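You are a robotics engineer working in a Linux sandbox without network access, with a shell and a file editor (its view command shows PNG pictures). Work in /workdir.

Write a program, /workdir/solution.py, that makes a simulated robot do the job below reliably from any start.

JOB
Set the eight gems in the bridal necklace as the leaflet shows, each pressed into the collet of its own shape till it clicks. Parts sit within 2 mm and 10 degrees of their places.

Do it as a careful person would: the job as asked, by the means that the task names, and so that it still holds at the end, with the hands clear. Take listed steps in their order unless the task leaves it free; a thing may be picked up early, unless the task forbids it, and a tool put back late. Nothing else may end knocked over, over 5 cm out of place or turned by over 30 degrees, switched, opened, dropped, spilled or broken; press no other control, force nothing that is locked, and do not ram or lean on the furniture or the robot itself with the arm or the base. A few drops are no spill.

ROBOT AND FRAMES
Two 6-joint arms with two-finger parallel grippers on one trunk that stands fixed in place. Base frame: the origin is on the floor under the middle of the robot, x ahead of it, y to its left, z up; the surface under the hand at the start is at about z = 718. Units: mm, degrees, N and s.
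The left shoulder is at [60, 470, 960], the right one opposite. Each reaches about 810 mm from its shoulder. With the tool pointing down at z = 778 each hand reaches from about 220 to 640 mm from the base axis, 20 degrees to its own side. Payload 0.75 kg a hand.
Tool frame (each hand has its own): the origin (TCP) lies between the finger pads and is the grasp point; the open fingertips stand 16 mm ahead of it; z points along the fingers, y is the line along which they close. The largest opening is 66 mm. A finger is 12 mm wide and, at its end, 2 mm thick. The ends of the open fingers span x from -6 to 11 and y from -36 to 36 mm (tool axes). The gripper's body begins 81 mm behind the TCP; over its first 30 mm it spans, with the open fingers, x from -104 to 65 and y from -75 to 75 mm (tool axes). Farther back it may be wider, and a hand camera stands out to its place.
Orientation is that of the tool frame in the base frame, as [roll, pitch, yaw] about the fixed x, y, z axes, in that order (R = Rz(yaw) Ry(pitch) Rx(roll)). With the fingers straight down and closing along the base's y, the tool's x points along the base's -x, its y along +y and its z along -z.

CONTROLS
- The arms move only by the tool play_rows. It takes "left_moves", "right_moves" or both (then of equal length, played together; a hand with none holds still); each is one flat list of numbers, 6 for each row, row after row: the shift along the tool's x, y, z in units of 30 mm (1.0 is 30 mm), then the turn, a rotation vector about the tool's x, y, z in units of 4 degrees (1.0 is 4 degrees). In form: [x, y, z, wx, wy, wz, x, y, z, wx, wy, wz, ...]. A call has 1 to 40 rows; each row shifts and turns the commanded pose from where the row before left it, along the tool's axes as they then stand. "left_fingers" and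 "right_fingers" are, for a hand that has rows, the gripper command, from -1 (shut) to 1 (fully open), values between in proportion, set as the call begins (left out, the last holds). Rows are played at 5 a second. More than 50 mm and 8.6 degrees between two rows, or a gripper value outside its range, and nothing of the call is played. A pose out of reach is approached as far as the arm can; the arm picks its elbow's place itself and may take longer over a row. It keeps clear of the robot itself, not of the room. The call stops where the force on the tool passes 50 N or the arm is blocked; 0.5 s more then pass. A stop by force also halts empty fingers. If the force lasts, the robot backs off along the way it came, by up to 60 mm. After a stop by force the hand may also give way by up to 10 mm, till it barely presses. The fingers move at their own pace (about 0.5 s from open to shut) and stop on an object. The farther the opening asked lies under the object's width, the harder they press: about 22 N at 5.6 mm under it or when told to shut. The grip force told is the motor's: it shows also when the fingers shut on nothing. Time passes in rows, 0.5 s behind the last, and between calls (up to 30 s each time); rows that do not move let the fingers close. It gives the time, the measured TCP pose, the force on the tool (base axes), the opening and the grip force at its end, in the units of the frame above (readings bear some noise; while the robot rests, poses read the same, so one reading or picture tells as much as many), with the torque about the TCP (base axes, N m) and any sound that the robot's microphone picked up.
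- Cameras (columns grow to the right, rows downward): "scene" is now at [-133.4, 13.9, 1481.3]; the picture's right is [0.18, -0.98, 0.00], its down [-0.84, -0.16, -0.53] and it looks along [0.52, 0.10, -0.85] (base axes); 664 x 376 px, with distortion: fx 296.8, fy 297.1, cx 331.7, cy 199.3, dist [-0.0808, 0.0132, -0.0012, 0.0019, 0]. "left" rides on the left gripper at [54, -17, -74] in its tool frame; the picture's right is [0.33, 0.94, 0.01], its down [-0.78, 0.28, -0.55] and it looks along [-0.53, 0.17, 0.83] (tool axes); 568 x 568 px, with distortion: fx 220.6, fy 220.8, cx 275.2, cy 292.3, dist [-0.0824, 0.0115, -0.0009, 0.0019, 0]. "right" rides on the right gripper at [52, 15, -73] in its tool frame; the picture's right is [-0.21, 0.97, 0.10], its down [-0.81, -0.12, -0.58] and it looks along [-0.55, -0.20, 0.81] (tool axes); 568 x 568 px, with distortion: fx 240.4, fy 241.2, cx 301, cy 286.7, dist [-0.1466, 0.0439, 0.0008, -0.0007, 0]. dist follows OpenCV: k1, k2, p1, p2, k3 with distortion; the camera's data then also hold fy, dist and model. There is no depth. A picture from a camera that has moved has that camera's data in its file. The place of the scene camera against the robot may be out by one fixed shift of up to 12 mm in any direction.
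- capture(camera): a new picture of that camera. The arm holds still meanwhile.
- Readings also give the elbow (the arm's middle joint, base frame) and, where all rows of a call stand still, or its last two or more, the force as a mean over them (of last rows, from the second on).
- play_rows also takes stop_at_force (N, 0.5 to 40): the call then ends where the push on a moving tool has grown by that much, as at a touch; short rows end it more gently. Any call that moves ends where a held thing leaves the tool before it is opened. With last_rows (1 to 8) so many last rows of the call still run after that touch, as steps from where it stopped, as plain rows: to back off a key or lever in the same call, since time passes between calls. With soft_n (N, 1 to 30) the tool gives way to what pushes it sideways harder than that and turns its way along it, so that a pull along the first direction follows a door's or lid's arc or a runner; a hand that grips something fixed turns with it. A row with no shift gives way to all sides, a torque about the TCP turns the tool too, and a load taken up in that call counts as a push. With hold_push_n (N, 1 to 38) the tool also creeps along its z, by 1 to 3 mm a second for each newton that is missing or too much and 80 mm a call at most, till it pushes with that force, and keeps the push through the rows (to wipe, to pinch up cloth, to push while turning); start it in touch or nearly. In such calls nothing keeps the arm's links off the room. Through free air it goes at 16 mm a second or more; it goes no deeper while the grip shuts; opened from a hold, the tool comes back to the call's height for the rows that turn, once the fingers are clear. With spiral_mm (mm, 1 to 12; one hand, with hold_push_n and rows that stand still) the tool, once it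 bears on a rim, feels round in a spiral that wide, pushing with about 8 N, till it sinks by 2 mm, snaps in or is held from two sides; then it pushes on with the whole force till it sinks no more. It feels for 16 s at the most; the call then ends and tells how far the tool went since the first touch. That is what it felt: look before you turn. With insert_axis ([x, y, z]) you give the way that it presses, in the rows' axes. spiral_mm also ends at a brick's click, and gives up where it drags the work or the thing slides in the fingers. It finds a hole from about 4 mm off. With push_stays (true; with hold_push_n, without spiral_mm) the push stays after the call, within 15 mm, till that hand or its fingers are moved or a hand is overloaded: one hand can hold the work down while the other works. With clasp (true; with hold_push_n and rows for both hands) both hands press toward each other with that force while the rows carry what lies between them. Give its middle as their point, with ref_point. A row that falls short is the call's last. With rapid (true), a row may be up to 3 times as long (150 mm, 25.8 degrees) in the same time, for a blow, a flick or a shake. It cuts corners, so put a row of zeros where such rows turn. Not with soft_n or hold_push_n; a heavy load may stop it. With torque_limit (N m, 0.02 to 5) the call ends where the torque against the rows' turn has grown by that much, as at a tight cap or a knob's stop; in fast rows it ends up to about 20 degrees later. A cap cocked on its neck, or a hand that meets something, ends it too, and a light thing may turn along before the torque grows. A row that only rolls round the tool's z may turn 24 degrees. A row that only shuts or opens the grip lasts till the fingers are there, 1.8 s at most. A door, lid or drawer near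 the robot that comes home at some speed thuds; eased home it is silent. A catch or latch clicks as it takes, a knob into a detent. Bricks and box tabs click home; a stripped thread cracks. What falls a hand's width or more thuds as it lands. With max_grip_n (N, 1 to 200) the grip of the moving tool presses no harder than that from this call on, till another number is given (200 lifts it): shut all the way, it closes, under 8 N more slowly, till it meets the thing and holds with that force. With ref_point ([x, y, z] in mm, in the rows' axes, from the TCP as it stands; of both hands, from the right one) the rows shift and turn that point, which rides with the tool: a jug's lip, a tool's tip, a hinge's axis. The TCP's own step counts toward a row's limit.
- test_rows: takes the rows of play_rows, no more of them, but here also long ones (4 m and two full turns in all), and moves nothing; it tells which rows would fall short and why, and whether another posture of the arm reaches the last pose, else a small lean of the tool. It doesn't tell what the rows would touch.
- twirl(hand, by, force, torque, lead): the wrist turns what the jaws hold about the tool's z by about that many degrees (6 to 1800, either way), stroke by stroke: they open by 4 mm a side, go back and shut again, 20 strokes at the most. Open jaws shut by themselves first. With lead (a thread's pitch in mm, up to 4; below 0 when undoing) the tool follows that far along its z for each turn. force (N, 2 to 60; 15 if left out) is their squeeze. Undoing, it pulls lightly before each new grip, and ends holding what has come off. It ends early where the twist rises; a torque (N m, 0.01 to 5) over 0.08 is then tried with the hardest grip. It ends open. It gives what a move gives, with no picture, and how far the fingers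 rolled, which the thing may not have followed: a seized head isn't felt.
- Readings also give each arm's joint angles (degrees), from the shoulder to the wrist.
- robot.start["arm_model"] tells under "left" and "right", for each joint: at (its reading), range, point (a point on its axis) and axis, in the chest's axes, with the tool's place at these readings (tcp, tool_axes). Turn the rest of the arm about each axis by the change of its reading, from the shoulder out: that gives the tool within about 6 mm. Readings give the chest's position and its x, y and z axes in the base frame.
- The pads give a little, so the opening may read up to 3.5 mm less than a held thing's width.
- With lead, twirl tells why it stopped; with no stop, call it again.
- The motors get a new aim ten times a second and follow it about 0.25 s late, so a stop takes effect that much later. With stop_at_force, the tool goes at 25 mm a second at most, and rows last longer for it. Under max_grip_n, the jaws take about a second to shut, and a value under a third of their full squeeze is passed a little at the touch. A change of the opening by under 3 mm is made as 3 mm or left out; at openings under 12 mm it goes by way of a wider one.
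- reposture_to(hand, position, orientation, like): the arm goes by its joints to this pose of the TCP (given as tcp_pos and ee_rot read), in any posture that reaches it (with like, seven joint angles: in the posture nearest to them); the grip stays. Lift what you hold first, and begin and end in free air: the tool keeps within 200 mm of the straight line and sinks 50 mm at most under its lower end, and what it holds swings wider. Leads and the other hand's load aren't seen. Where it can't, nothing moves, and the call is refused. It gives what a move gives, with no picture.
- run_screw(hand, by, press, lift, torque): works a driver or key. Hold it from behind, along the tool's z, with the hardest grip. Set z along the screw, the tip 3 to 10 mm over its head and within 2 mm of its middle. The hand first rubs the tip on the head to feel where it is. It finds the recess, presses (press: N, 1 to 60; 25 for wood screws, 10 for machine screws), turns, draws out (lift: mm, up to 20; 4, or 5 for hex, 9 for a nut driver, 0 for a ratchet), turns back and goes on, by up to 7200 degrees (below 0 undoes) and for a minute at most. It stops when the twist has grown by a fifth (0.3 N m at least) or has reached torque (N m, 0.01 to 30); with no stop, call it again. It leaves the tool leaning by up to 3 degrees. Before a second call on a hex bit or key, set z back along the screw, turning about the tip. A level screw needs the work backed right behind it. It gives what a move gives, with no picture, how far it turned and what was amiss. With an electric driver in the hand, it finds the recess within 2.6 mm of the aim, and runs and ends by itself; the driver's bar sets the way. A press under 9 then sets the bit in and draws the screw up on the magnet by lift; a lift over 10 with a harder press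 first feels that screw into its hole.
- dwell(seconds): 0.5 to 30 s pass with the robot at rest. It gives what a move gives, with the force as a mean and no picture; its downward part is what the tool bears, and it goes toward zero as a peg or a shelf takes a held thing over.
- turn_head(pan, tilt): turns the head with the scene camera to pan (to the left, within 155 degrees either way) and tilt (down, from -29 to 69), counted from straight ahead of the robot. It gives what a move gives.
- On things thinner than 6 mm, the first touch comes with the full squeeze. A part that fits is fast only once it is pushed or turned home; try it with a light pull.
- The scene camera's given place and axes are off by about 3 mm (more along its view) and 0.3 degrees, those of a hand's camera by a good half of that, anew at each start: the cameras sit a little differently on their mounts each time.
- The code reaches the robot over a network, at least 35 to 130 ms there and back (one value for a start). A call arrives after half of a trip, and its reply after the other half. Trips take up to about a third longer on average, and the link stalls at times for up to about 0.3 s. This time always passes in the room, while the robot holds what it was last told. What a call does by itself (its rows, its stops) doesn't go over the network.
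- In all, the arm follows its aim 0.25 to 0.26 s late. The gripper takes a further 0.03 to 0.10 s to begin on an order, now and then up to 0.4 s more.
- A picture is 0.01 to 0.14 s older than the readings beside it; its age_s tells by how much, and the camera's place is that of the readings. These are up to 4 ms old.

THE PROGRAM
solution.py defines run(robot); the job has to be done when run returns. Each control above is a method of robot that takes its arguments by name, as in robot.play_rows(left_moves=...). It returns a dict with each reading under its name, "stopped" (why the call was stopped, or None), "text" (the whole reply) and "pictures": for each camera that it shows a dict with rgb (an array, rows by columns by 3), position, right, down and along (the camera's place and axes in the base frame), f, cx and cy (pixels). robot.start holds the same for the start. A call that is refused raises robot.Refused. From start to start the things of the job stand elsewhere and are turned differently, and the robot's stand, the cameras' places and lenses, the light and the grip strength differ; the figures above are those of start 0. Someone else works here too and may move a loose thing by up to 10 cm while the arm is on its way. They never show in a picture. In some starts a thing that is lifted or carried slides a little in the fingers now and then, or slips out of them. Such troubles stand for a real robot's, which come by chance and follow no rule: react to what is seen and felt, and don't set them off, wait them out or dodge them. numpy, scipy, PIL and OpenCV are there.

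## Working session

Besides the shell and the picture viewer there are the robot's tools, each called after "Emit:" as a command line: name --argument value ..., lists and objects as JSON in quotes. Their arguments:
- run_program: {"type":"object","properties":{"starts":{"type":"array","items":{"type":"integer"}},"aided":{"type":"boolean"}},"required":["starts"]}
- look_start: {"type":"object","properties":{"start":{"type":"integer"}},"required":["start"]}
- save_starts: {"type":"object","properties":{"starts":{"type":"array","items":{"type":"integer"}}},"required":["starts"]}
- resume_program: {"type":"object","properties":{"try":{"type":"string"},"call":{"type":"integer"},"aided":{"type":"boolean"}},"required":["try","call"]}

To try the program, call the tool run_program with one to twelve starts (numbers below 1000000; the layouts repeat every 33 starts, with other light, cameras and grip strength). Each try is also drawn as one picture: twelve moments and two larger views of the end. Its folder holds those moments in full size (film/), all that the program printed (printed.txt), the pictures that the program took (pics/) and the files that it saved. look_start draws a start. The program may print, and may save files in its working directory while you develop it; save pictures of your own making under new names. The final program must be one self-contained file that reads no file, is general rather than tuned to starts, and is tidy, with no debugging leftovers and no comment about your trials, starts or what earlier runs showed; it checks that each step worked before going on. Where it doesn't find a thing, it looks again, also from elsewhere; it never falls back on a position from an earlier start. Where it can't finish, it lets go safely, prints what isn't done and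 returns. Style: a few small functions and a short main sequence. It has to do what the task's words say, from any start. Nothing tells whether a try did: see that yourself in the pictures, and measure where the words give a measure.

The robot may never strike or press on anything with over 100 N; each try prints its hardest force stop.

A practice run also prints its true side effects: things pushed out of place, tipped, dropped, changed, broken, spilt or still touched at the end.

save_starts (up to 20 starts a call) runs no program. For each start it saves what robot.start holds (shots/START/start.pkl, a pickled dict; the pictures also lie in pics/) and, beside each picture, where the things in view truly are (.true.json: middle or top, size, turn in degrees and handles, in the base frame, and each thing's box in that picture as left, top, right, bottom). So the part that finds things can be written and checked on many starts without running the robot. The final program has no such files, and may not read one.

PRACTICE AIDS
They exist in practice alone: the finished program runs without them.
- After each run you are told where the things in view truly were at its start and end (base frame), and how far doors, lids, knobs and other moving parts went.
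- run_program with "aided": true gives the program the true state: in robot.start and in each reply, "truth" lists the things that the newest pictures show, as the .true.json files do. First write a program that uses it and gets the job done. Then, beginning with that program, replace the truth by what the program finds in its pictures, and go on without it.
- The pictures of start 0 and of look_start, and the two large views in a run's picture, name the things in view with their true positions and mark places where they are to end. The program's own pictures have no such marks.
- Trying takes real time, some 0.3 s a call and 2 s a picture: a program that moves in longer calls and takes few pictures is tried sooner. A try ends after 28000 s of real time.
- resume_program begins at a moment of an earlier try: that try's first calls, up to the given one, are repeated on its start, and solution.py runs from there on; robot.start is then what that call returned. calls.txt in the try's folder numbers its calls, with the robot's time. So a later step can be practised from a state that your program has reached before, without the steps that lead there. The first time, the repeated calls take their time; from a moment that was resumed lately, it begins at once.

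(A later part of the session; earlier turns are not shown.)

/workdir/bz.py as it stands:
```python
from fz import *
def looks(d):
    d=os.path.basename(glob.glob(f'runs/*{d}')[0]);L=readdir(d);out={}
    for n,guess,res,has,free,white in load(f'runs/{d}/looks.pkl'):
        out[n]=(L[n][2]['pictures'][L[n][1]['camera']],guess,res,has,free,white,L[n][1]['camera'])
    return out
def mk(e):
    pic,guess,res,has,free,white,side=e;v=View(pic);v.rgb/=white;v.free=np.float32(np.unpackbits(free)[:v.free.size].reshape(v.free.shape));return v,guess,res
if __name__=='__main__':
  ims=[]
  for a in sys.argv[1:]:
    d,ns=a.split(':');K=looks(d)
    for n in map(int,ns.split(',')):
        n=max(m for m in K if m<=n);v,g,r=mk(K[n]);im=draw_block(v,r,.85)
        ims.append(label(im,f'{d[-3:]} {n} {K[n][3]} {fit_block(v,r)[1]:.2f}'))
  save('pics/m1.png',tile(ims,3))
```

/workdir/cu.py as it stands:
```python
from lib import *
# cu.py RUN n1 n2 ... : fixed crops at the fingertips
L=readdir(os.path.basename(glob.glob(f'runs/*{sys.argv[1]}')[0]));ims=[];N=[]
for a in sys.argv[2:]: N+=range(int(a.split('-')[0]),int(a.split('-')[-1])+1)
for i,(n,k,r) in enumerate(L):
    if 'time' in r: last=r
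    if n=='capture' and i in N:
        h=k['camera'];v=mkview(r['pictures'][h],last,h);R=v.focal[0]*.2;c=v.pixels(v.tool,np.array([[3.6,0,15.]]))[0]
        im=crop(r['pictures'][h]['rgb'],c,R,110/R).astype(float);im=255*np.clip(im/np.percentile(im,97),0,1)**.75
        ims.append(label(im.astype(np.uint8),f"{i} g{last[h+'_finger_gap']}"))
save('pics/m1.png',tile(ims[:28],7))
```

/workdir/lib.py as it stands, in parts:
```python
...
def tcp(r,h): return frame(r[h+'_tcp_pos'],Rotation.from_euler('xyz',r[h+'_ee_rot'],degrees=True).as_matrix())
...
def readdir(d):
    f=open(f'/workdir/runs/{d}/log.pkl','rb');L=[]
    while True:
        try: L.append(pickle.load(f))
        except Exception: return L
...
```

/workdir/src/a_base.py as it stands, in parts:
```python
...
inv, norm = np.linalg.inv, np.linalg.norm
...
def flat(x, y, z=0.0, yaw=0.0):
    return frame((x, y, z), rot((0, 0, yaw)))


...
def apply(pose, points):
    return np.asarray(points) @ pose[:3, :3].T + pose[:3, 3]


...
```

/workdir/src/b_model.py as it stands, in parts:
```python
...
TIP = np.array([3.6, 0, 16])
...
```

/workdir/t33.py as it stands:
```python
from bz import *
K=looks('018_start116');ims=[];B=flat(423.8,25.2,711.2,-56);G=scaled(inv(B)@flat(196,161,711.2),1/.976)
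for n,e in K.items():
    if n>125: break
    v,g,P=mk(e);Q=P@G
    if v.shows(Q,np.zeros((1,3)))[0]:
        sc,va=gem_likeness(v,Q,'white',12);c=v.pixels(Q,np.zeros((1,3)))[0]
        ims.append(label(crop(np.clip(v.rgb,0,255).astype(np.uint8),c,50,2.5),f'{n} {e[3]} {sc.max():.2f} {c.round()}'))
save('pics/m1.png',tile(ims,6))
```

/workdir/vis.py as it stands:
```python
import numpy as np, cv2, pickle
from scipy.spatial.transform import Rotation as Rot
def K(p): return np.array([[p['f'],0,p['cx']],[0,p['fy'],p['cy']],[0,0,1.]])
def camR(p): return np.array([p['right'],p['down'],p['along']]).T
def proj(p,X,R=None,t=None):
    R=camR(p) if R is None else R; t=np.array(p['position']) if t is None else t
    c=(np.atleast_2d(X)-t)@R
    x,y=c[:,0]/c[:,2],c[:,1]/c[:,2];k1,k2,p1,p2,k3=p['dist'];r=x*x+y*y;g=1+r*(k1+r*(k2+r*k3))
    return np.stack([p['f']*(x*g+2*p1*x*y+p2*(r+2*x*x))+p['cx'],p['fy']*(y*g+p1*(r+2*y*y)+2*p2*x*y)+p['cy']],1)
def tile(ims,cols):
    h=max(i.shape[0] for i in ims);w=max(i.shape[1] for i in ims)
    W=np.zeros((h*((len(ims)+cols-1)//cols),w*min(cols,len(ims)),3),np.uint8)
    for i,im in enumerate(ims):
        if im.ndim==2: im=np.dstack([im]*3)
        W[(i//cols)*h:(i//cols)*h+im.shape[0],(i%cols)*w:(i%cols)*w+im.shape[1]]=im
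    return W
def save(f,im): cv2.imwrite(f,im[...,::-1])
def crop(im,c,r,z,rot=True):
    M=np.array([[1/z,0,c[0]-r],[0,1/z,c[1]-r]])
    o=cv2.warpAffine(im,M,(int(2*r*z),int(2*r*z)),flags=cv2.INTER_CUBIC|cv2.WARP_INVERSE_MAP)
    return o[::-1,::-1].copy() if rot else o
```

```bash
cd /workdir && export OMP_NUM_THREADS=1 && grep -E "touch|held|MOVED|plan" runs/019_start121/o.txt | tr -s ' ' | sed -E 's/\[ /[/g;s/\(.*//' | tail -32 | cut -c1-70 | tr '\n' ';'; echo; sed -n '/TROUBLE 291/,/TROUBLE 345/p' runs/019_start100/o.txt | grep "gem round" | tr -s ' '; sed -i 's/018_start116/019_start100/;s/B=flat(423.8,25.2,711.2,-56);G=.*/B=flat(479,130,719,-79);G=scaled(inv(B)@flat(521,-19,719),1\/1.02)/;s/if n>125: break/if not 291<n<345: continue/;s/,12);c=/,12,False);c=/' t33.py; python t33.py
```

```text
 plan square 0.9 right 0 -7 90 ; touch 0.5 [-10.2 -5. 12.1]; held 281 0.89 [1.24 -0.4 ] 0.3 [5.28 -0.01 20.65]; plan square 7.3 right 0 10 270 ; BLOCK MOVED 304 [414.01 -74.39 723.12] -106; plan square 7.3 right 0 10 0 ; held 312 0.91 [-0.35 -2.01] 0.1 [1.11 -0.25 20.44]; plan square 1.5 right 0 10 0 ; held 331 0.91 [0.57 -0.14] -0.4 [1.07 -0.3 20.4 ]; plan square 2.8 right 0 10 90 ; touch 0.7 [-10.4 -5.2 12.1]; held 363 0.94 [0.86 -0.05] -0.7 [2.23 -0.61 20.64]; BLOCK MOVED 365 [418.17 -64.03 723.12] -106; plan square 3.4 right 0 10 90 ; held 412 1.00 [-0.58 0.49] -0.4 [1.92 -0.43 20.76]; plan small round 3.2 left 15 -14 120 ; touch 0.3 [-9.6 9.6 10.6]; held 443 1.00 [0.7 -0.27] -3.8 [6.69 0.55 20.65]; plan small round 7.5 right 15 20 330 ; held 463 0.87 [0.33 -0.32] 2.7 [-0.35 -0.61 20.46]; plan small round 1.1 right 15 0 30 ; held 479 1.00 [0.3 0.21] 2.3 [3.72 -0.05 20.65]; plan small round 4.7 right 15 0 330 ; held 505 0.52 [-1.03 -0.59] 2.1 [2.48 -1.77 19.49]; plan small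 round 1.1 right 15 10 0 ; held 527 0.97 [0.07 0.33] 0.1 [1.62 -0.26 19.83]; plan small round 6.8 right 15 20 0 ; touch -3.4 [-10.2 -9.4 8.9]; held 557 0.97 [0.83 0.37] -1.5 [-0.28 -0.22 20.26]; BLOCK MOVED 583 [413.6 -58.52 723.12] -107; plan small round 3.6 left 15 -21 210 ; held 615 0.97 [0.29 -0.05] 1.5 [7.37 0.44 21.12];
 gem round [705. 183. 727.] -65 [0.02 0.15 0.36 3. 0. ]
 gem round [468. 199. 757.] -75 [ 0.01 0.21 0.64 4. 26. ]
```

View /workdir/pics/m1.png

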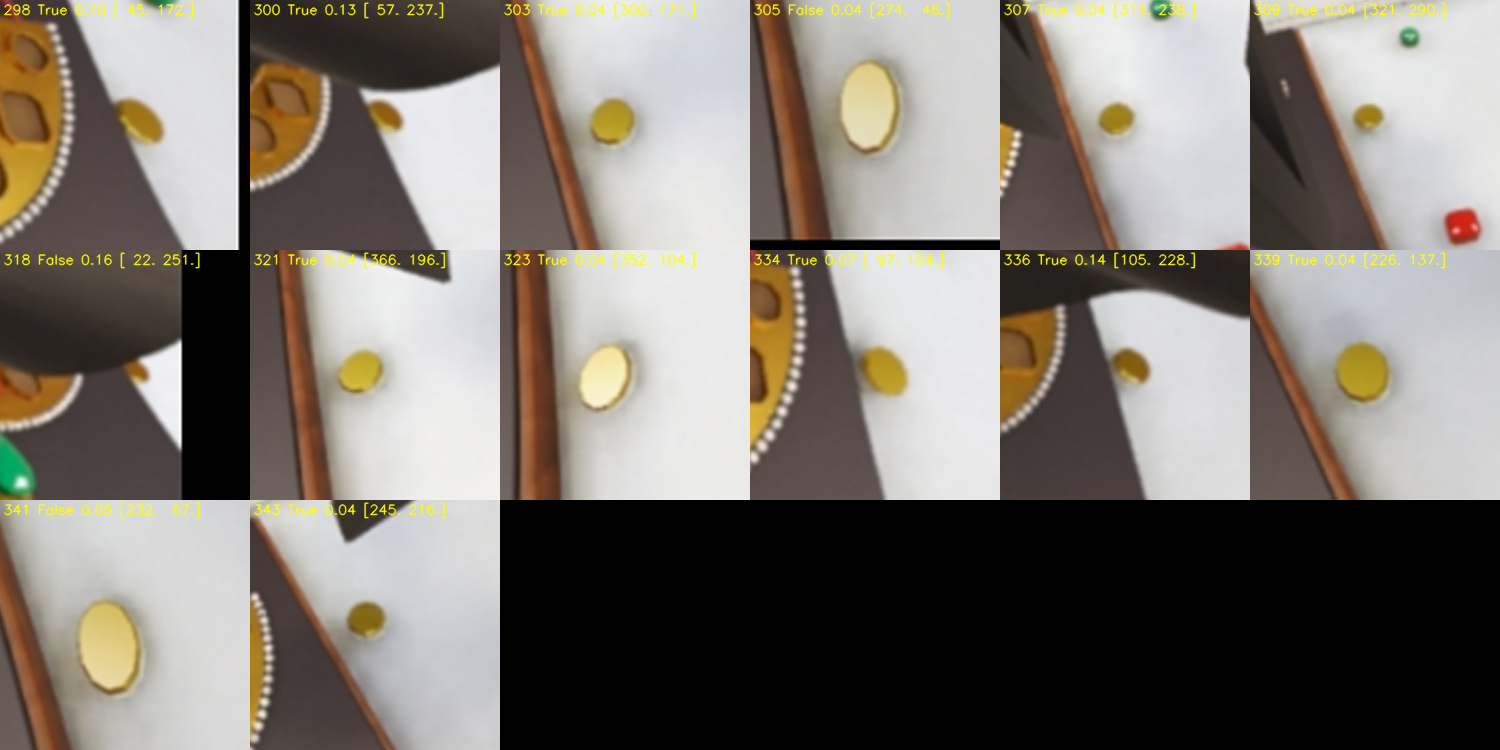

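```bash
cd /workdir && export OMP_NUM_THREADS=1 && python - <<'E'
from lib import *
L=readdir('019_start100');r=L[165][2];B=flat(479,130,719,-79);print(L[163][2]['time'],r['time'],apply(inv(B)@tcp(r,'right'),TIP),apply(inv(B),(521,-19,719)),r['right_ee_rot'])
L=readdir('019_start121');last=None
for i,(n,k,r) in enumerate(L):
    for t in r.get('truth',[]):
        if 'block' in t['name'] and n=='capture':
            c=np.array(t['centre'][:2])
            if last is not None and norm(c-last)>2.5: print(i,c-last,end='; ')
            last=c
E
python cu.py 019_start121 363-372 412-422 557-568
```

```text
298.9 301.5 [167.54 -45.44  71.33] [154.28  12.8    0.  ] [-167.1, 1.2, -67.2]
79 [15.  0.]; 304 [ 8. 19.]; 355 [ 4. 10.]; 387 [1. 3.]; 500 [-5.  1.]; 
```

View /workdir/pics/m1.png

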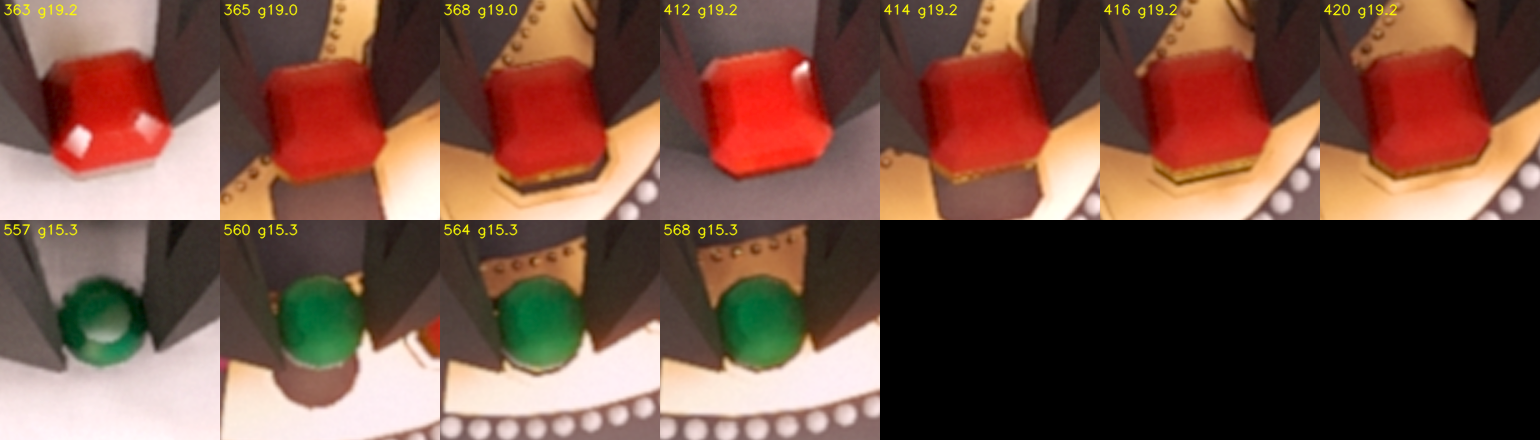

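```bash
cd /workdir && ls && wc -l src/* && cat build.py && cat src/a_base.py src/b_model.py
```

```text
an1.py
an2.py
ba0.py
ba1.py
ba2.py
br.sh
build.py
bz.py
carve.py
closeups.py
cu.py
dev
e.py
ed.py
fz.py
gemposes.pkl
kin.py
lay.py
lay2.py
lib.py
mont.py
o1.txt
o2.txt
old
par.pkl
pics
poses0.pkl
r2.py
rect0.py
runs
sh.py
shots
solution.py
src
start0
startblock.pkl
sz.py
t1.py
t10.py
t11.py
t12.py
t13.py
t14.py
t15.py
t16.py
t2.py
t20.py
t21.py
t22.py
t23.py
t24.py
t25.py
t26.py
t27.py
t28.py
t29.py
t3.py
t30.py
t31.py
t32.py
t33.py
t34.py
t35.py
t4.py
t5.py
t6.py
t7.py
t8.py
t9.py
tab.py
tab.txt
velvet.pkl
vis.py
  108 src/a_base.py
   50 src/b_model.py
  136 src/c_view.py
  114 src/d_block.py
   58 src/e_gem.py
  218 src/f_arm.py
  237 src/g_bench.py
  109 src/h_plan.py
  239 src/i_work.py
 1269 total
import glob,sys
src=''.join(open(f).read() for f in sorted(glob.glob('/workdir/src/*.py')))
if len(sys.argv)>1:
    src+=''.join('\n'+open(f'/workdir/dev/{f}.py').read() for f in ['log']+sys.argv[1:])
else:
    src=''.join(l for l in src.splitlines(True) if '#DEV' not in l).rstrip()+'\n'
open('/workdir/solution.py','w').write(src)
"""Sets the eight gems of the bridal necklace, guided by the hand cameras.

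The parts are modelled in the units of a setting block that is 250 wide; their
true size is measured at each start. Poses are 4 x 4 matrices, angles degrees.
"""
import itertools
import re
from collections import namedtuple

import cv2
import numpy as np
from scipy import ndimage
from scipy.optimize import least_squares
from scipy.spatial.transform import Rotation

inv, norm = np.linalg.inv, np.linalg.norm

def note(*a): pass  #DEV
def shot(*a): pass  #DEV
def keep(*a): pass  #DEV


class Trouble(Exception):
    """A step did not work out."""


# ---------------------------------------------------------------- geometry

def rot(vector):
    return Rotation.from_rotvec(vector, degrees=True).as_matrix()


def rotvec(pose):
    return Rotation.from_matrix(pose[:3, :3]).as_rotvec(degrees=True)


def frame(place=(0, 0, 0), axes=np.eye(3)):
    pose = np.eye(4)
    pose[:3, :3], pose[:3, 3] = axes, place
    return pose


def flat(x, y, z=0.0, yaw=0.0):
    return frame((x, y, z), rot((0, 0, yaw)))


def raised(pose, height):
    return flat(0, 0, height) @ pose


def nudged(pose, change):
    return pose @ frame(change[:3], rot(change[3:6]))


def yaw_of(pose):
    return np.degrees(np.arctan2(pose[1, 0], pose[0, 0]))


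def scaled(pose, factor):
    return frame(pose[:3, 3] * factor, pose[:3, :3])


def apply(pose, points):
    return np.asarray(points) @ pose[:3, :3].T + pose[:3, 3]


def unit(vectors):
    return vectors / (norm(vectors, axis=-1, keepdims=True) + 1e-12)


def wrap(angle, period=360):
    return (angle + period / 2) % period - period / 2


def at_height(points, z):
    return np.c_[points, np.full(len(points), z)]


def arc(radius, angles, centre=(0, 0)):
    return radius * np.c_[np.cos(np.radians(angles)), np.sin(np.radians(angles))] + centre


def grown(outline, margin):
    """An anticlockwise polygon with each side moved outward by margin."""
    along = unit(np.roll(outline, -1, 0) - outline)
    out = np.c_[along[:, 1], -along[:, 0]]
    before = np.roll(out, 1, 0)
    return outline + margin * (out + before) / (1 + (out * before).sum(1))[:, None]


def along_sides(corners, spacing, closed=True):
    """Points on the sides of a polygon, each with the normal to its left."""
    rows = []
    for a, b in list(zip(corners, np.roll(corners, -1, 0)))[:None if closed else -1]:
        count = max(1, int(norm(b - a) / spacing))
        dx, dy = unit(b - a)
        rows += [[*(a + (b - a) * (i + 1) / (count + 1)), -dy, dx] for i in range(count)]
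    return np.array(rows)


def box(xs, ys, zs):
    return np.array(list(itertools.product(xs, ys, zs)), float)


def mirrored(right_half):
    return np.r_[right_half, right_half[::-1] * [-1, 1]]


# ---------------------------------------------------------------- the parts

# repeat: the turn after which the gem looks the same; grips: the directions across which the
# fingers can hold it, each with a cost; waist: the middle of its widest part; seats: its collets.
Kind = namedtuple("Kind", "name colour outline repeat grips waist seats")

DROP = np.insert(mirrored(np.array([(4.04, -15.75), (9.43, -11.28), (10.87, -4.31), (7.45, 4.82)])), 4, (0, 15.75), 0)
SQUARE = mirrored(np.array([(6.5, -9.5), (9.5, -6.5), (9.5, 6.5), (6.5, 9.5)]))
TWELVE = arc(1, np.arange(12) * 30)

# In the order of the leaflet's steps.
KINDS = [
    Kind("oval", "red", TWELVE * (14.7, 10.5), 180, {0: 0.5, 90: 0}, (0, 0), [(0, -31.1)]),
    Kind("drop", "green", DROP, 360, {0: 0, 90: 2, 180: 0, 270: 2}, (0, -3.8), [(0, -75.85)]),
    Kind("round", "white", TWELVE * 10.2, 30, {15: 0, 0: 1}, (0, 0), [(-39, -21.35), (39, -21.35)]),
    Kind("square", "red", SQUARE, 90, {0: 0, 45: 3}, (0, 0), [(-66.3, 1.95), (66.3, 1.95)]),
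    Kind("small round", "green", TWELVE * 8, 30, {15: 0, 0: 1}, (0, 0), [(-80.55, 31.75), (80.55, 31.75)]),
]
GEM_RINGS = [(2.4, 1), (8.3, 1), (10.6, 0.82), (12.2, 0.5)]  # height, share of the outline
BLOCK = np.array([(125, 112.5), (-125, 112.5), (-125, -112.5), (125, -112.5)])
BLOCK_SIDE = np.r_[arc(3, [-75, -50, -25, 0], (-3, 3)), arc(3, [0, 25, 50], (-3, 19)),
                   arc(1.5, [45, 65, 85], (-5.5, 24.5))]  # outward offset, height
VELVET_Z, PLATE_Z, RIM_Z, PLAY = 26, 27.6, 31.5, 1.03
LOOSE_Z = 29.1  # of a gem that lies in its collet but is not pressed home
COLLAR = np.r_[arc(97.55, np.linspace(179.2, 360.8, 61), (0, 46.9)),
               arc(68.2, np.linspace(353.5, 186.5, 51), (0, 57.1))]
PENDANT = grown(KINDS[1].outline, 6.28) + KINDS[1].seats[0]
HOLES = [grown(kind.outline, PLAY) + seat for kind in KINDS for seat in kind.seats]
PEARLS = at_height(mirrored(arc(np.polyval([-0.00168, 0.0516, 100.41], np.arange(27))[:, None],
                                np.polyval([-0.00274, 3.223, -82.01], np.arange(27)), (0, 46.75))), 28.45)

# Corners of one finger in the tool's axes, from its tip up, with y counted outward from its pad.
FINGER = np.concatenate([box(xs, (0, thick), [z]) for z, xs, thick in
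                         [(16, (-1.7, 9), 0.66), (-14, (-5, 15.3), 12.7), (-42, (-9, 24), 23), (-81, (-13, 37), 25)]])
TIP = np.array([3.6, 0, 16])
HOUSING = np.r_[box((-104, -60), (-21, 21), (-96, -125)), box((-30, 37), (-75, 75), (-81, -111))]
CAMERA = box((-13, 13), (-13, 13), (-25, 6))  # round its lens
STAND = np.array([173, 837])  # the hands keep ahead of this x or above this z
DOWN = np.diag([-1.0, 1, -1])


def gem_corners(kind):
    middle = 0.58 * kind.outline.mean(0)
    return np.concatenate([at_height(middle + (kind.outline - middle) * share, z) for z, share in GEM_RINGS])


def finger_corners(gap):
    return [(FINGER + (0, gap / 2, 0)) * (1, side, 1) for side in (1, -1)]
```

```bash
cd /workdir && cat src/i_work.py
```

```text
# ---------------------------------------------------------------- the work

def tip_height(arm):
    return apply(arm.pose(), np.concatenate(finger_corners(arm.reading("finger_gap"))))[:, 2].min()


def hover(bench, arm, pose, gap=None):
    """Rises and goes to the carrying height over a pose; a parked arm comes from above."""
    parked = arm not in bench.busy
    bench.make_way(arm)
    arm.base = arm.usual_base
    here, there = lifted(bench, arm.pose()), lifted(bench, pose)
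    arm.move(here, *[raised(there, 30)] * parked, there, gap=gap)


def look_at_necklace(bench, arm):
    view = bench.look(arm)
    if not view.has_block:
        raise Trouble("the necklace is not in view")
    return view


def touch_velvet(bench, arm):
    """Rests the fingertips on the velvet; gives how much farther from the camera they are than it looks."""
    ways = [(bench.on_block(*rest, VELVET_Z, yaw) @ frame(axes=rot((0, lean, 0)) @ DOWN) @ frame(-TIP), abs(lean))
            for rest in RESTS for yaw in range(0, 360, 30) for lean in LEANS]
    pose, _ = min(ways, key=lambda way: strain(bench, arm, way[0], 0, []) + way[1] / 20)
    hover(bench, arm, raised(pose, 50), gap=0)
    look_at_necklace(bench, arm)
    arm.move(raised(pose, 6))
    arm.touch_down(tip_height(arm) - apply(pose, TIP)[2])
    camera = look_at_necklace(bench, arm).place[2, 3]
    ratio = (camera - tip_height(arm)) / (camera - apply(pose, TIP)[2])
    note("size", arm.side, round(bench.size, 3), round(bench.size * ratio, 3), arm.reading("force"))  #DEV
    if abs(ratio - 1) > 0.06:
        raise Trouble("the fingertips did not come down on the velvet")
    return ratio


def measure_size(bench):
    """Finds the parts' exact size, and how far each camera is from its fingertips, by touch."""
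    ratios = [attempt(bench, 3, touch_velvet, arm) or 1 for arm in bench.arms]
    factor = np.mean(ratios)
    bench.size *= factor
    for arm, ratio in zip(bench.arms, ratios):
        cameras = [(joints, inv(bench.block) @ pose @ inv(arm.mount)) for joints, pose in arm.sightings]
        arm.mount = frame(apply(arm.mount, TIP) * (factor / ratio - 1)) @ arm.mount
        arm.sightings = [(joints, bench.block @ scaled(camera, factor) @ arm.mount) for joints, camera in cameras]


def find_again(bench, view, gem, reach, height_doubt):
    """Corrects a loose gem's pose from a picture, or strikes it off the map if it is gone."""
    height_doubt = 0.3 if view.has_block else height_doubt
    agreeing, likeness, pose = see_gem_near(bench, view, gem.kind, gem.pose, reach, height_doubt)
    turn = wrap(yaw_of(pose) - yaw_of(gem.pose), gem.kind.repeat)
    note("    found", view.n, f"{agreeing:.2f} {likeness:.2f}", pose[:3, 3] - gem.pose[:3, 3], round(turn, 1))  #DEV
    if agreeing + likeness / 2 < 0.6:
        bench.lose(gem, "is not where it was")
    gem.pose = bench.resting(flat(*pose[:3, 3], yaw_of(gem.pose) + turn))


def approach(bench, gem):
    """Brings an open hand over a gem; gives the arm and where its hold takes the gem."""
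    for _ in range(3):
        cost, hold, turn, goal = plan(bench, gem, bench.block_place(gem.pose[:3, 3])[2] > VELVET_Z + 1)
        if cost == np.inf:
            bench.lose(gem, "lies where no hand can take it")
        note("  plan", gem.kind.name, round(cost, 1), hold.arm.side, hold.grip, hold.lean, turn, goal.place)  #DEV
        gem.pose = before = gem.pose @ flat(0, 0, 0, turn)
        gem.grasp = grasp_of(bench, gem.kind, hold.grip, hold.lean)
        hover(bench, hold.arm, gem.pose @ gem.grasp, width_of(bench, gem.kind, gem.grasp) + 10)
        find_again(bench, bench.look(hold.arm), gem, 24, 2)
        if rows_for(before, gem.pose, 10, 10) < 1:
            break
    return hold.arm, goal


def open_and_rise(arm):
    arm.grip(arm.reading("finger_gap") + 8)
    arm.move(raised(arm.pose(), 6), raised(arm.pose(), 18), step=8)


def feel_table(bench, arm, gem):
    """Touches the table with the open fingers beside the gem, to learn the hand's height."""
    arm.settle(raised(gem.pose @ gem.grasp, 10), 2, tries=2)
    arm.touch_down(tip_height(arm) - gem.pose[2, 3])
    error = gem.pose[2, 3] - tip_height(arm)
    note("    touch", round(error, 1), arm.reading("force"))  #DEV
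    if abs(error) > 7:
        raise Trouble("the fingers did not come down beside the gem")
    arm.base = raised(arm.base, error - 0.4)
    find_again(bench, arm.look(), gem, 6, 0.3)


def pick(bench, arm, gem):
    """Takes the gem that the hand hovers over, and sees how it sits between the fingers."""
    arm.move(raised(gem.pose @ gem.grasp, 16), step=15)
    find_again(bench, bench.look(arm), gem, 10, 2)
    if not bench.is_on_block(gem.pose):
        feel_table(bench, arm, gem)
    arm.settle(gem.pose @ gem.grasp, (1.3, 1.3, 0.8))
    arm.grip(0)
    gem.pressed = False
    note("    grip", round(arm.reading("finger_gap") - width_of(bench, gem.kind, gem.grasp), 1), arm.reading("finger_force"))  #DEV
    if abs(arm.reading("finger_gap") + 1.3 - width_of(bench, gem.kind, gem.grasp)) > 3:
        open_and_rise(arm)
        bench.lose(gem, "was not between the fingers")
    view = bench.look(arm) if bench.is_on_block(gem.pose) else arm.look()
    seen, agreeing = fit_outline(view, tinted(view, gem.kind.colour), [gem_corners(gem.kind)],
                          bench.in_view(view, gem.pose), (3, 3, 0.1, 0.3, 0.3, 12), (6, 4, 3, 2, 2), 0.25)
    d = inv(gem.pose) @ bench.in_room(view, seen)  #DEV
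    note("    held", view.n, f"{agreeing:.2f}", d[:2, 3], rotvec(d).round(1)[2], (inv(arm.pose()) @ bench.in_room(view, seen))[:3, 3])  #DEV
    shot(view, gem.kind, seen, f"h{agreeing:.2f}")  #DEV
    gem.grasp = inv(bench.in_room(view, seen)) @ arm.pose()


def lower(bench, arm, gem, place, top):
    """Lowers the held gem onto a place of the block, past things as high as top; gives the height it rests at."""
    for height, within in ((top + 8, 2), (top + 3.5, (0.7, 0.7, 1.2))):
        bench.look(arm)
        arm.settle(bench.on_block(*place[:2], height, place[3]) @ gem.grasp, within)
    arm.sink(height - place[2] + 1.5)
    bench.look(arm)
    if not arm.holds():
        raise Trouble(f"the {gem.kind.name} gem has slipped out")
    d = inv(bench.on_block(*place)) @ arm.pose() @ inv(gem.grasp); y = unit(gem.grasp[:2, 1])  #DEV
    note("   down", arm.robot.n, gem.kind.name[:2], arm.side[0], place[2], np.array([d[:2, 3] @ (y[1], -y[0]), d[:2, 3] @ y, d[2, 3]]).round(1), round(yaw_of(d)), arm.clicked)  #DEV
    return bench.block_place((arm.pose() @ inv(gem.grasp))[:3, 3])[2]


def put_down(bench, arm, gem, place):
    hover(bench, arm, bench.on_block(*place) @ gem.grasp)
    lower(bench, arm, gem, place, VELVET_Z)


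def put_in(bench, arm, gem, place):
    """Lowers the held gem into its collet, trying a little to either side if it rests on the rim."""
    hover(bench, arm, bench.on_block(*place) @ gem.grasp)
    along = np.r_[unit((flat(*place) @ gem.grasp)[:2, 0]), 0, 0]
    for shift in (0, 0, 1.5, -1.5):
        if lower(bench, arm, gem, place + shift * along, RIM_Z) < (LOOSE_Z + RIM_Z) / 2 or arm.clicked:
            return
    raise Trouble(f"the {gem.kind.name} gem does not go into its collet")


def carry(bench, arm, gem, goal):
    """Leaves the held gem at its goal, or on the velvet if that fails."""
    try:
        (put_in if goal.seat else put_down)(bench, arm, gem, goal.place)
    except Trouble:
        if arm.holds():
            places = [(*rest, VELVET_Z, yaw) for rest in RESTS for yaw in range(0, 360, 15)]
            costs = [strain(bench, arm, bench.on_block(*place) @ gem.grasp, 35, bench.others(gem)) for place in places]
            put_down(bench, arm, gem, places[np.argmin(costs)])
        raise
    finally:
        held = arm.pose() @ inv(gem.grasp)
        gem.pose = bench.resting(held)
        if arm.holds() and held[2, 3] > gem.pose[2, 3] + 5:
            arm.touch_down(held[2, 3] - gem.pose[2, 3])
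        open_and_rise(arm)


def seat_under(bench, gem):
    """The open collet of its own shape that a gem lies in, if any."""
    for seat in bench.open_seats(gem.kind):
        offset = inv(bench.on_block(*seat, LOOSE_Z)) @ gem.pose
        if norm(offset[:3, 3]) < 4 and abs(wrap(yaw_of(offset), gem.kind.repeat)) <= 15:
            return seat
    return None


def press_home(bench, arm, gem, seat):
    """Presses on the gem's table with the shut fingertips till it clicks."""
    gem.pressed = True
    arm.grip(0)
    bench.look(arm)
    tips = apply(arm.pose(), FINGER[:4])
    lowest = np.average(tips, 0, np.exp(2 * (tips[:, 2].min() - tips[:, 2])))
    top = bench.on_block(*np.add(seat, gem.kind.waist), LOOSE_Z + GEM_RINGS[-1][0])[:3, 3]
    arm.settle(raised(frame(top - lowest) @ arm.pose(), 3), (1, 1, 2))
    arm.touch_down(tip_height(arm) - top[2])
    note("    top", round(tip_height(arm) - top[2], 1))  #DEV
    arm.press(37)
    if not arm.clicked:
        raise Trouble(f"the {gem.kind.name} gem did not click")


def advance(bench, kind):
    """Takes a gem of this kind a step on: into its collet, or to the velvet for another hold."""
    if not any(gem.kind is kind for gem in bench.loose):
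        survey(bench)
    gems = [gem for gem in bench.loose if gem.kind is kind]
    if not gems:
        raise Trouble(f"no {kind.name} gem is to be seen")
    gem = max(gems, key=lambda gem: gem.pose[2, 3])
    arm, goal = approach(bench, gem)
    arm.clicked = False
    if gem.pressed or not seat_under(bench, gem):
        pick(bench, arm, gem)
        carry(bench, arm, gem, goal)
    seat = seat_under(bench, gem)
    if seat:
        if not arm.clicked:
            press_home(bench, arm, gem, seat)
        bench.loose.remove(gem)
        bench.filled.append(seat)
        note("SET", kind.name, arm.robot.n, arm.reply["time"])  #DEV
    return seat


def attempt(bench, tries, step, subject):
    """Repeats a step till it gives a result; poses where it fails are shunned from then on."""
    for _ in range(tries):
        try:
            result = step(bench, subject)
            if result:
                return result
        except Trouble as trouble:
            note("TROUBLE", bench.arms[0].robot.n, str(trouble)[:150])  #DEV
            for arm in bench.busy:
                arm.mishaps.append(arm.pose())
    return None


def run(robot):
    robot = Logged(robot)  #DEV
    bench = Bench(robot)
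    try:
        find_block(bench)
        measure_size(bench)
        for kind in KINDS:
            for _ in kind.seats:
                if not attempt(bench, 9, advance, kind):
                    raise Trouble(f"a {kind.name} gem could not be set")
        print("All eight gems are set.")
    except Trouble as trouble:
        print(f"Stopped: {trouble}. Not set:", ", ".join(kind.name for kind in KINDS for _ in bench.open_seats(kind)))
    attempt(bench, 1, Bench.make_way, None)
```

```bash
cd /workdir && cat src/f_arm.py src/h_plan.py
```

```text
# ---------------------------------------------------------------- an arm

JOINTS = [0, 1, 3, 4, 5, 6]  # waist, shoulder, elbow, forearm roll, wrist pitch, wrist roll
SLACK = np.array([0.15, 0.2, 0.42, 0.22, 0.28, 0.2])  # by how much friction makes each joint trail
SLACK_PER_MM = np.array([0, 0.0013, 0, 0, 0, 0])  # of reach
LOWEST, HIGHEST = np.array([-170, -100, 14, -100, 8, -174]), np.array([170, 69.8, 175, 100, 124, 174])
RUN_UP = np.array([0.25, 0.2, 0.4, 0.4, 0.4, 0.4])
STIFFNESS = np.array([5000, 4800, 5300, 4000, 6000, 4000])  # N mm per degree


def angle_about(axis, a, b):
    return np.degrees(np.arctan2(np.linalg.det([axis, a, b]), a @ b - (a @ axis) * (b @ axis)))


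def rows_for(a, b, shift, turn):
    """How many rows it takes from one pose to another, at this shift or turn a row."""
    return max(norm(b[:3, 3] - a[:3, 3]) / shift, norm(rotvec(inv(a) @ b)) / turn)


class Linkage:
    """The kinematics of one arm."""

    def __init__(self, start, side):
        model = start["arm_model"][side]
        chest = frame(start["chest position"], np.transpose(start["chest axes"]))
        self.first, points, axes = (np.array(model[key], float)[JOINTS] for key in ("at", "point", "axis"))
        self.points, self.axes = apply(chest, points), unit(axes) @ chest[:3, :3].T
        self.first_pose = chest @ frame(model["tcp"], Rotation.from_matrix(model["tool_axes"]).inv().as_matrix())

    def pose_at(self, joints):
        pose = np.eye(4)
        for turn, point in zip(rot(self.axes * (joints - self.first)[:, None]), self.points):
            pose = pose @ frame(point - turn @ point, turn)
        return pose @ self.first_pose

    def joints_for(self, pose):
        """Joint angles with the elbow up; the elbow comes out straight for a pose out of reach."""
        axes, (shoulder, elbow, wrist) = self.axes, self.points[[1, 2, 4]]
        motion = pose @ inv(self.first_pose)
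        upper, fore, goal = elbow - shoulder, wrist - elbow, apply(motion, wrist) - shoulder
        turn = np.zeros(6)
        turn[0] = angle_about(axes[0], upper + fore, goal)
        bend = (goal @ goal - upper @ upper - fore @ fore) / (2 * norm(upper) * norm(fore))
        turn[2] = np.degrees(np.arccos(np.clip(bend, -1, 1))) - angle_about(axes[2], upper, fore)
        waist, bent = rot(axes[0] * turn[0]), rot(axes[2] * turn[2])
        turn[1] = angle_about(axes[1], upper + bent @ fore, waist.T @ goal)
        rest = (waist @ rot(axes[1] * turn[1]) @ bent).T @ motion[:3, :3]
        pitch, last = angle_about(axes[4], axes[3], axes[5]), rest @ axes[5]
        turn[4] = np.sign(pitch) * np.degrees(np.arccos(np.clip(axes[3] @ last, -1, 1))) - pitch
        pitched = rot(axes[4] * turn[4])
        turn[3] = angle_about(axes[3], pitched @ axes[5], last)
        turn[5] = angle_about(axes[5], axes[4], (rot(axes[3] * turn[3]) @ pitched).T @ rest @ axes[4])
        return wrap(self.first + turn)

    def outward(self, place):
        return place[:2] - self.points[1, :2]


class Arm:
    """One arm with its camera. Its poses are the readings put right by what it has seen."""

    def __init__(self, robot, side):
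        self.robot, self.side, self.reply = robot, side, robot.start
        self.links = Linkage(robot.start, side)
        self.told = self.aimed = self.links.first  # the last command, with and without the slack
        self.sense = np.zeros(6)  # the way each joint last turned
        self.sag = np.zeros(6)
        self.sightings, self.offsets = [], np.zeros(6)
        self.base = self.usual_base = np.eye(4)  # corrections that fit the last sighting, and all of them
        self.field = View(robot.start["pictures"][side])
        self.mount = inv(self.field.read) @ self.read_pose()
        self.mishaps = []  # poses at which something went wrong
        self.white = np.ones(3, np.float32)
        self.clicked = False

    def reading(self, name):
        return np.array(self.reply[f"{self.side}_{name}"], float)

    def read_pose(self):
        axes = Rotation.from_euler("xyz", self.reading("ee_rot"), degrees=True).as_matrix()
        return frame(self.reading("tcp_pos"), axes)

    def joints(self):
        return self.links.joints_for(self.read_pose())

    def pose(self):
        return self.base @ self.links.pose_at(self.joints() + self.offsets)

    def joints_for(self, pose):
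        return self.links.joints_for(inv(self.base) @ pose) - self.offsets

    def body(self):
        return np.r_[HOUSING, CAMERA + inv(self.mount)[:3, 3]]

    def room_to_stand(self, pose):
        """How far the hand stays from the robot's own stand, as the robot reckons it."""
        if pose[0, 3] < 400:
            pose = self.links.pose_at(self.joints_for(pose))
        return (apply(pose, self.body())[:, ::2] - STAND).max(1).min()

    def is_at(self, pose):
        """Takes note of where the tool truly is, and learns by how much each joint's reading is off."""
        def misfit(x):
            errors = [inv(seen) @ flat(*x[6:]) @ self.links.pose_at(joints + x[:6]) for joints, seen in self.sightings]
            return np.ravel([[error[:3, 3], 4 * rotvec(error)] for error in errors])

        joints = self.joints()
        self.sightings = [old for old in self.sightings if norm(old[0] - joints) > 10] + [(joints, pose)]
        x = robust_fit(misfit, [4] * 6 + [8, 8, 8, 0.5], 1.5, [*self.offsets, 0, 0, 0, 0])
        self.offsets, self.usual_base = x[:6], flat(*x[6:])
        self.base = pose @ inv(self.links.pose_at(joints + self.offsets))

    def listen(self, reply):
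        self.clicked |= bool(re.search("heard:.*(snap|click)", reply["text"]))
        return reply

    def send(self, commands, gap=None):
        """Plays joint commands as rows; gap is the opening to ask of the fingers."""
        poses = [self.links.pose_at(joints) for joints in [self.told, *commands]]
        steps = [inv(a) @ b for a, b in zip(poses, poses[1:])]
        call = {f"{self.side}_moves": np.ravel([[s[:3, 3] / 30, rotvec(s) / 4] for s in steps]).tolist()}
        if gap is not None:
            call[f"{self.side}_fingers"] = float(np.clip(gap / 33 - 1, -1, 1))
        self.reply = self.listen(self.robot.play_rows(**call))
        self.told = commands[-1]
        if self.reply["stopped"]:
            self.lose_track(self.reply["stopped"])

    def lose_track(self, why):
        """After a stop, the robot takes its next rows from where the tool stands."""
        self.told = self.aimed = self.joints()
        self.sense = self.sag = np.zeros(6)
        raise Trouble(f"the {self.side} arm stopped: {why}")

    def follow(self, path, gap=None, trust=0.0):
        """Moves through joint angles, allowing for friction and sag; trust: how much to learn of the sag."""
        if np.any(path[-1] - self.sag < LOWEST) or np.any(path[-1] - self.sag > HIGHEST):
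            raise Trouble(f"a pose is out of the {self.side} arm's reach")
        commands = [self.told]
        for joints in np.array(path) - self.sag:
            self.sense = np.clip(self.sense + (joints - self.aimed) / 0.1, -1, 1)
            self.aimed = joints
            reach = norm(self.links.outward(self.links.pose_at(joints)[:3, 3]))
            command = joints + self.sense * (SLACK + SLACK_PER_MM * reach)
            rows = rows_for(self.links.pose_at(commands[-1]), self.links.pose_at(command), 45, 8)
            commands.extend(np.linspace(commands[-1], command, int(rows) + 2)[1:])
        for first in range(1, len(commands), 40):
            self.send(commands[first:first + 40], gap)
        self.sag = self.sag + trust * (self.joints() - path[-1])
        if abs(self.sag).max() > 3.5:
            self.lose_track("it did not get where it was sent")

    def move(self, *poses, gap=None, step=28):
        """Goes through the poses, the joints turning evenly and the height changing evenly between them."""
        path = [self.aimed + self.sag]
        for pose in poses:
            start, end = path[-1], self.joints_for(pose)
            rough = [self.links.pose_at(joints) for joints in np.linspace(start, end, 9)]
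            rows = 8 * max(rows_for(a, b, step, 6) for a, b in zip(rough, rough[1:]))
            for share in np.linspace(0, 1, int(rows) + 2)[1:]:
                between = self.links.pose_at(start + share * (end - start))
                between[2, 3] = rough[0][2, 3] + share * (rough[-1][2, 3] - rough[0][2, 3])
                path.append(self.links.joints_for(between))
        self.follow(path[1:], gap, trust=1)

    def settle(self, pose, within, tries=6):
        """Comes down onto a pose with the same run-up in every joint, till the reading agrees."""
        goal, above = self.joints_for(pose), self.joints_for(raised(pose, 3))
        back = above - RUN_UP * np.sign(goal - above + 0.01)
        for _ in range(tries):
            here = self.pose()
            start = self.joints_for(raised(here, max(pose[2, 3] + 3 - here[2, 3], 0)))
            self.follow([start, start, (start + back) / 2, back, back, (back + above) / 2, above, goal], trust=0.6)
            note("      settle", self.pose()[:3, 3] - pose[:3, 3])  #DEV
            if norm((self.pose()[:3, 3] - pose[:3, 3]) / within) < 1:
                break

    def sink(self, depth):
        """Lowers the aim; gives how far the tool stays above it."""
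        aim = self.links.pose_at(self.aimed + self.sag)
        self.follow([self.links.joints_for(raised(aim, -d)) for d in np.linspace(0, depth, int(depth / 4) + 2)[1:]])
        return self.read_pose()[2, 3] - aim[2, 3] + depth

    def touch_down(self, distance):
        """Goes down till the tool rests lightly on something that is about this far below it."""
        for depth in (distance + 3, 2, 2, 2, 2, 2):
            if self.sink(depth) > 2.4:
                return
        raise Trouble("felt nothing under the hand")

    def press(self, most):
        """Winds up the joints' springs to press straight down, harder till it clicks; then relaxes."""
        heights = [self.links.pose_at(self.joints() + step)[2, 3] for step in 0.01 * np.eye(7, 6)]
        per_newton = np.degrees(heights[6] - np.array(heights[:6])) / 0.01 / STIFFNESS
        start, force = self.told, 0
        while not self.clicked and self.reading("force")[2] < most - 2 and force < 1.5 * most:
            force += min(7, most - self.reading("force")[2])
            self.send(np.linspace(self.told, np.minimum(start + force * per_newton, HIGHEST), 3)[[1, 2, 2]])
            note("    push", round(force), self.reading("force"), self.pose()[:3, 3], self.clicked)  #DEV
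        self.send(np.linspace(self.told, start, 5)[1:])

    def holds(self):
        return self.reading("finger_gap") > 8 and self.reading("finger_force") > 5

    def grip(self, gap):
        self.send([self.told] * 3, gap)

    def look(self):
        view = View(self.listen(self.robot.capture(camera=self.side))["pictures"][self.side])
        view.rgb /= self.white
        view.place = self.pose() @ inv(self.mount)
        view.n, view.mount, view.white = self.robot.n, self.mount, self.white  #DEV
        for finger in finger_corners(self.reading("finger_gap")):
            view.hide(self.mount, finger[:12], 2)
            view.hide(self.mount, finger[8:], 4)
        return view


# ---------------------------------------------------------------- planning

# A hold is a way to have a gem in the hand: across which of its directions, and how the hand leans.
Hold = namedtuple("Hold", "arm grip lean")
# A goal is where a hold puts the gem: in a collet, or (seat None) on the velvet to be taken anew.
Goal = namedtuple("Goal", "cost place seat")

LEANS = (-50, -46, -42, -38, -33, -28, -21, -14, -7, 0, 10, 20, 28, 34, 38, 41, 44)
RESTS = [(0, 45), (-60, -80), (60, -80), (-92, -62), (92, -62)]  # bare velvet
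REGRIP_COST = 3
CARRY = 58  # height of the fingertips over the table on their way


def grasp_of(bench, kind, grip, lean):
    """The tool's pose in the axes of the gem that it holds."""
    tilt, turn = np.sin(np.radians(lean)), flat(0, 0, 0, grip - 90)
    waist = bench.size * kind.waist[1] * turn[1, 0]
    return turn @ frame((waist - 5 * tilt, 0, 4.5 + 3 * abs(tilt)), rot((0, lean, 0)) @ DOWN) @ frame(-TIP)


def width_of(bench, kind, grasp):
    return np.ptp(kind.outline @ grasp[:2, 1]) * bench.size


def lifted(bench, pose):
    """The pose at carrying height, and clear of the edge of the robot's stand."""
    x, _, z = apply(pose, TIP)
    return flat(max(STAND[0] + 45 - x, 0), 0, max(bench.block[2, 3] + CARRY - z, 0)) @ pose


def clearance(bench, arm, tool, gap, others):
    """How far the hand stays from the other gems, the block, the table and what stands behind the work."""
    fingers = [np.linspace(finger[:-4], finger[4:], 7).reshape(-1, 3) for finger in finger_corners(gap)]
    body = arm.body()
    points = apply(tool, np.concatenate([body, *fingers, [TIP]]))
    heights = points[:, 2] - bench.block[2, 3]
    lowest = heights[:len(body)].min()
    if bench.is_on_block(tool @ frame(TIP)):
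        gaps = [max(lowest - 45, (lowest - 40) / 4)]
    else:
        outside = abs(bench.block_place(points)) - (*BLOCK[0], VELVET_Z)
        outside = np.c_[outside, 0.7 * (outside[:, :2] + outside[:, 2:] + 5)].max(1)
        gaps = [lowest - 8, outside[:len(body)].min() / 2.5, outside.min()]
    for gem in others:
        near = apply(inv(gem.pose), points)
        gaps.append(np.maximum(norm(near[:, :2], axis=1) - norm(gem.kind.outline, axis=1).max(), near[:, 2] - 12).min())
    back = max(apply(tool, TIP)[0] + 35, bench.block[0, 3] + 125)
    return min(*gaps, (back + 0.5 * heights - points[:, 0]).min() / 3 + 6)


def strain(bench, arm, tool, gap, others):
    """The cost of working at a pose: near the joints' ends, in a tight place, or blind to the necklace."""
    cost, pressing = 0, np.array([0, 4, 0, 0, 0, 0]) * bench.is_on_block(tool @ frame(TIP))
    for joints in (arm.joints_for(tool) + pressing, arm.joints_for(lifted(bench, tool))):
        spare = np.minimum(joints - LOWEST, HIGHEST - joints) / (20, 12, 36, 60, 30, 25)
        if spare.min() < 0.05:
            return np.inf
        cost += 4 * (np.maximum(1 - spare, 0) ** 2).sum() + joints[1] / 300
    room = min(clearance(bench, arm, tool, gap, others), arm.room_to_stand(tool) / 2 - 4)
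    if room < -3:
        return np.inf
    if bench.is_on_block(tool @ frame(TIP)):
        shown = arm.field.shows(scaled(arm.mount @ inv(tool) @ bench.block, 1 / bench.size), PEARLS)
        cost += 40 * max(0.5 - shown.mean(), 0) ** 2
    return cost + 0.12 * max(7 - room, 0) ** 2 + sum(2 * (rows_for(bad, tool, 70, 15) < 1) for bad in arm.mishaps)


def best_turn(bench, kind, hold, pose, others):
    """The least cost of a hold on a gem at a pose, and the turn by the gem's symmetry that gives it."""
    grasp = grasp_of(bench, kind, hold.grip, hold.lean)
    gap = width_of(bench, kind, grasp) + 9
    awkward = (hold.lean / (30 if hold.lean > 0 else 22)) ** 2 + kind.grips[hold.grip]
    return min((awkward + strain(bench, hold.arm, pose @ flat(0, 0, 0, turn) @ grasp, gap, others), turn)
               for turn in range(0, 360, kind.repeat))


def plan(bench, gem, by_way_of_velvet=False):
    """The cheapest way to take a gem toward a collet: its cost, the hold, the turn to take it at, the goal."""
    kind, others = gem.kind, bench.others(gem)
    holds = [Hold(*hold) for hold in itertools.product(bench.arms, kind.grips, LEANS)]

    def costs(pose):
        near = [other for other in others if norm(other.pose[:2, 3] - pose[:2, 3]) < 110]
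        return [best_turn(bench, kind, hold, pose, near) for hold in holds]

    def improved(goals, table, place, seat, onward):
        *place, yaw = place
        return [min(goal, Goal(cost + onward, (*place, yaw + turn), seat), key=lambda goal: goal.cost)
                for goal, (cost, turn) in zip(goals, table)]

    def cheapest(table, goals):
        return min(((cost + goal.cost, hold, turn, goal) for hold, (cost, turn), goal in zip(holds, table, goals)),
                   key=lambda way: way[0])

    taking = costs(gem.pose)
    goals = nowhere = [Goal(np.inf, None, None)] * len(holds)
    for seat in bench.open_seats(kind):
        goals = improved(goals, costs(bench.on_block(*seat, PLATE_Z)), (*seat, PLATE_Z, 0), seat, 0)
    if by_way_of_velvet or cheapest(taking, goals)[0] > REGRIP_COST:
        rests = {(*rest, VELVET_Z, yaw): costs(bench.on_block(*rest, VELVET_Z, yaw))
                 for rest in RESTS for yaw in range(0, kind.repeat, 30)}
        for last in (False, True):
            onward = {place: REGRIP_COST + cheapest(table, goals)[0] for place, table in rests.items()}
            goals = nowhere if last and by_way_of_velvet else goals
            for place, table in rests.items():
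                goals = improved(goals, table, place, None, onward[place])
    return cheapest(taking, goals)
```

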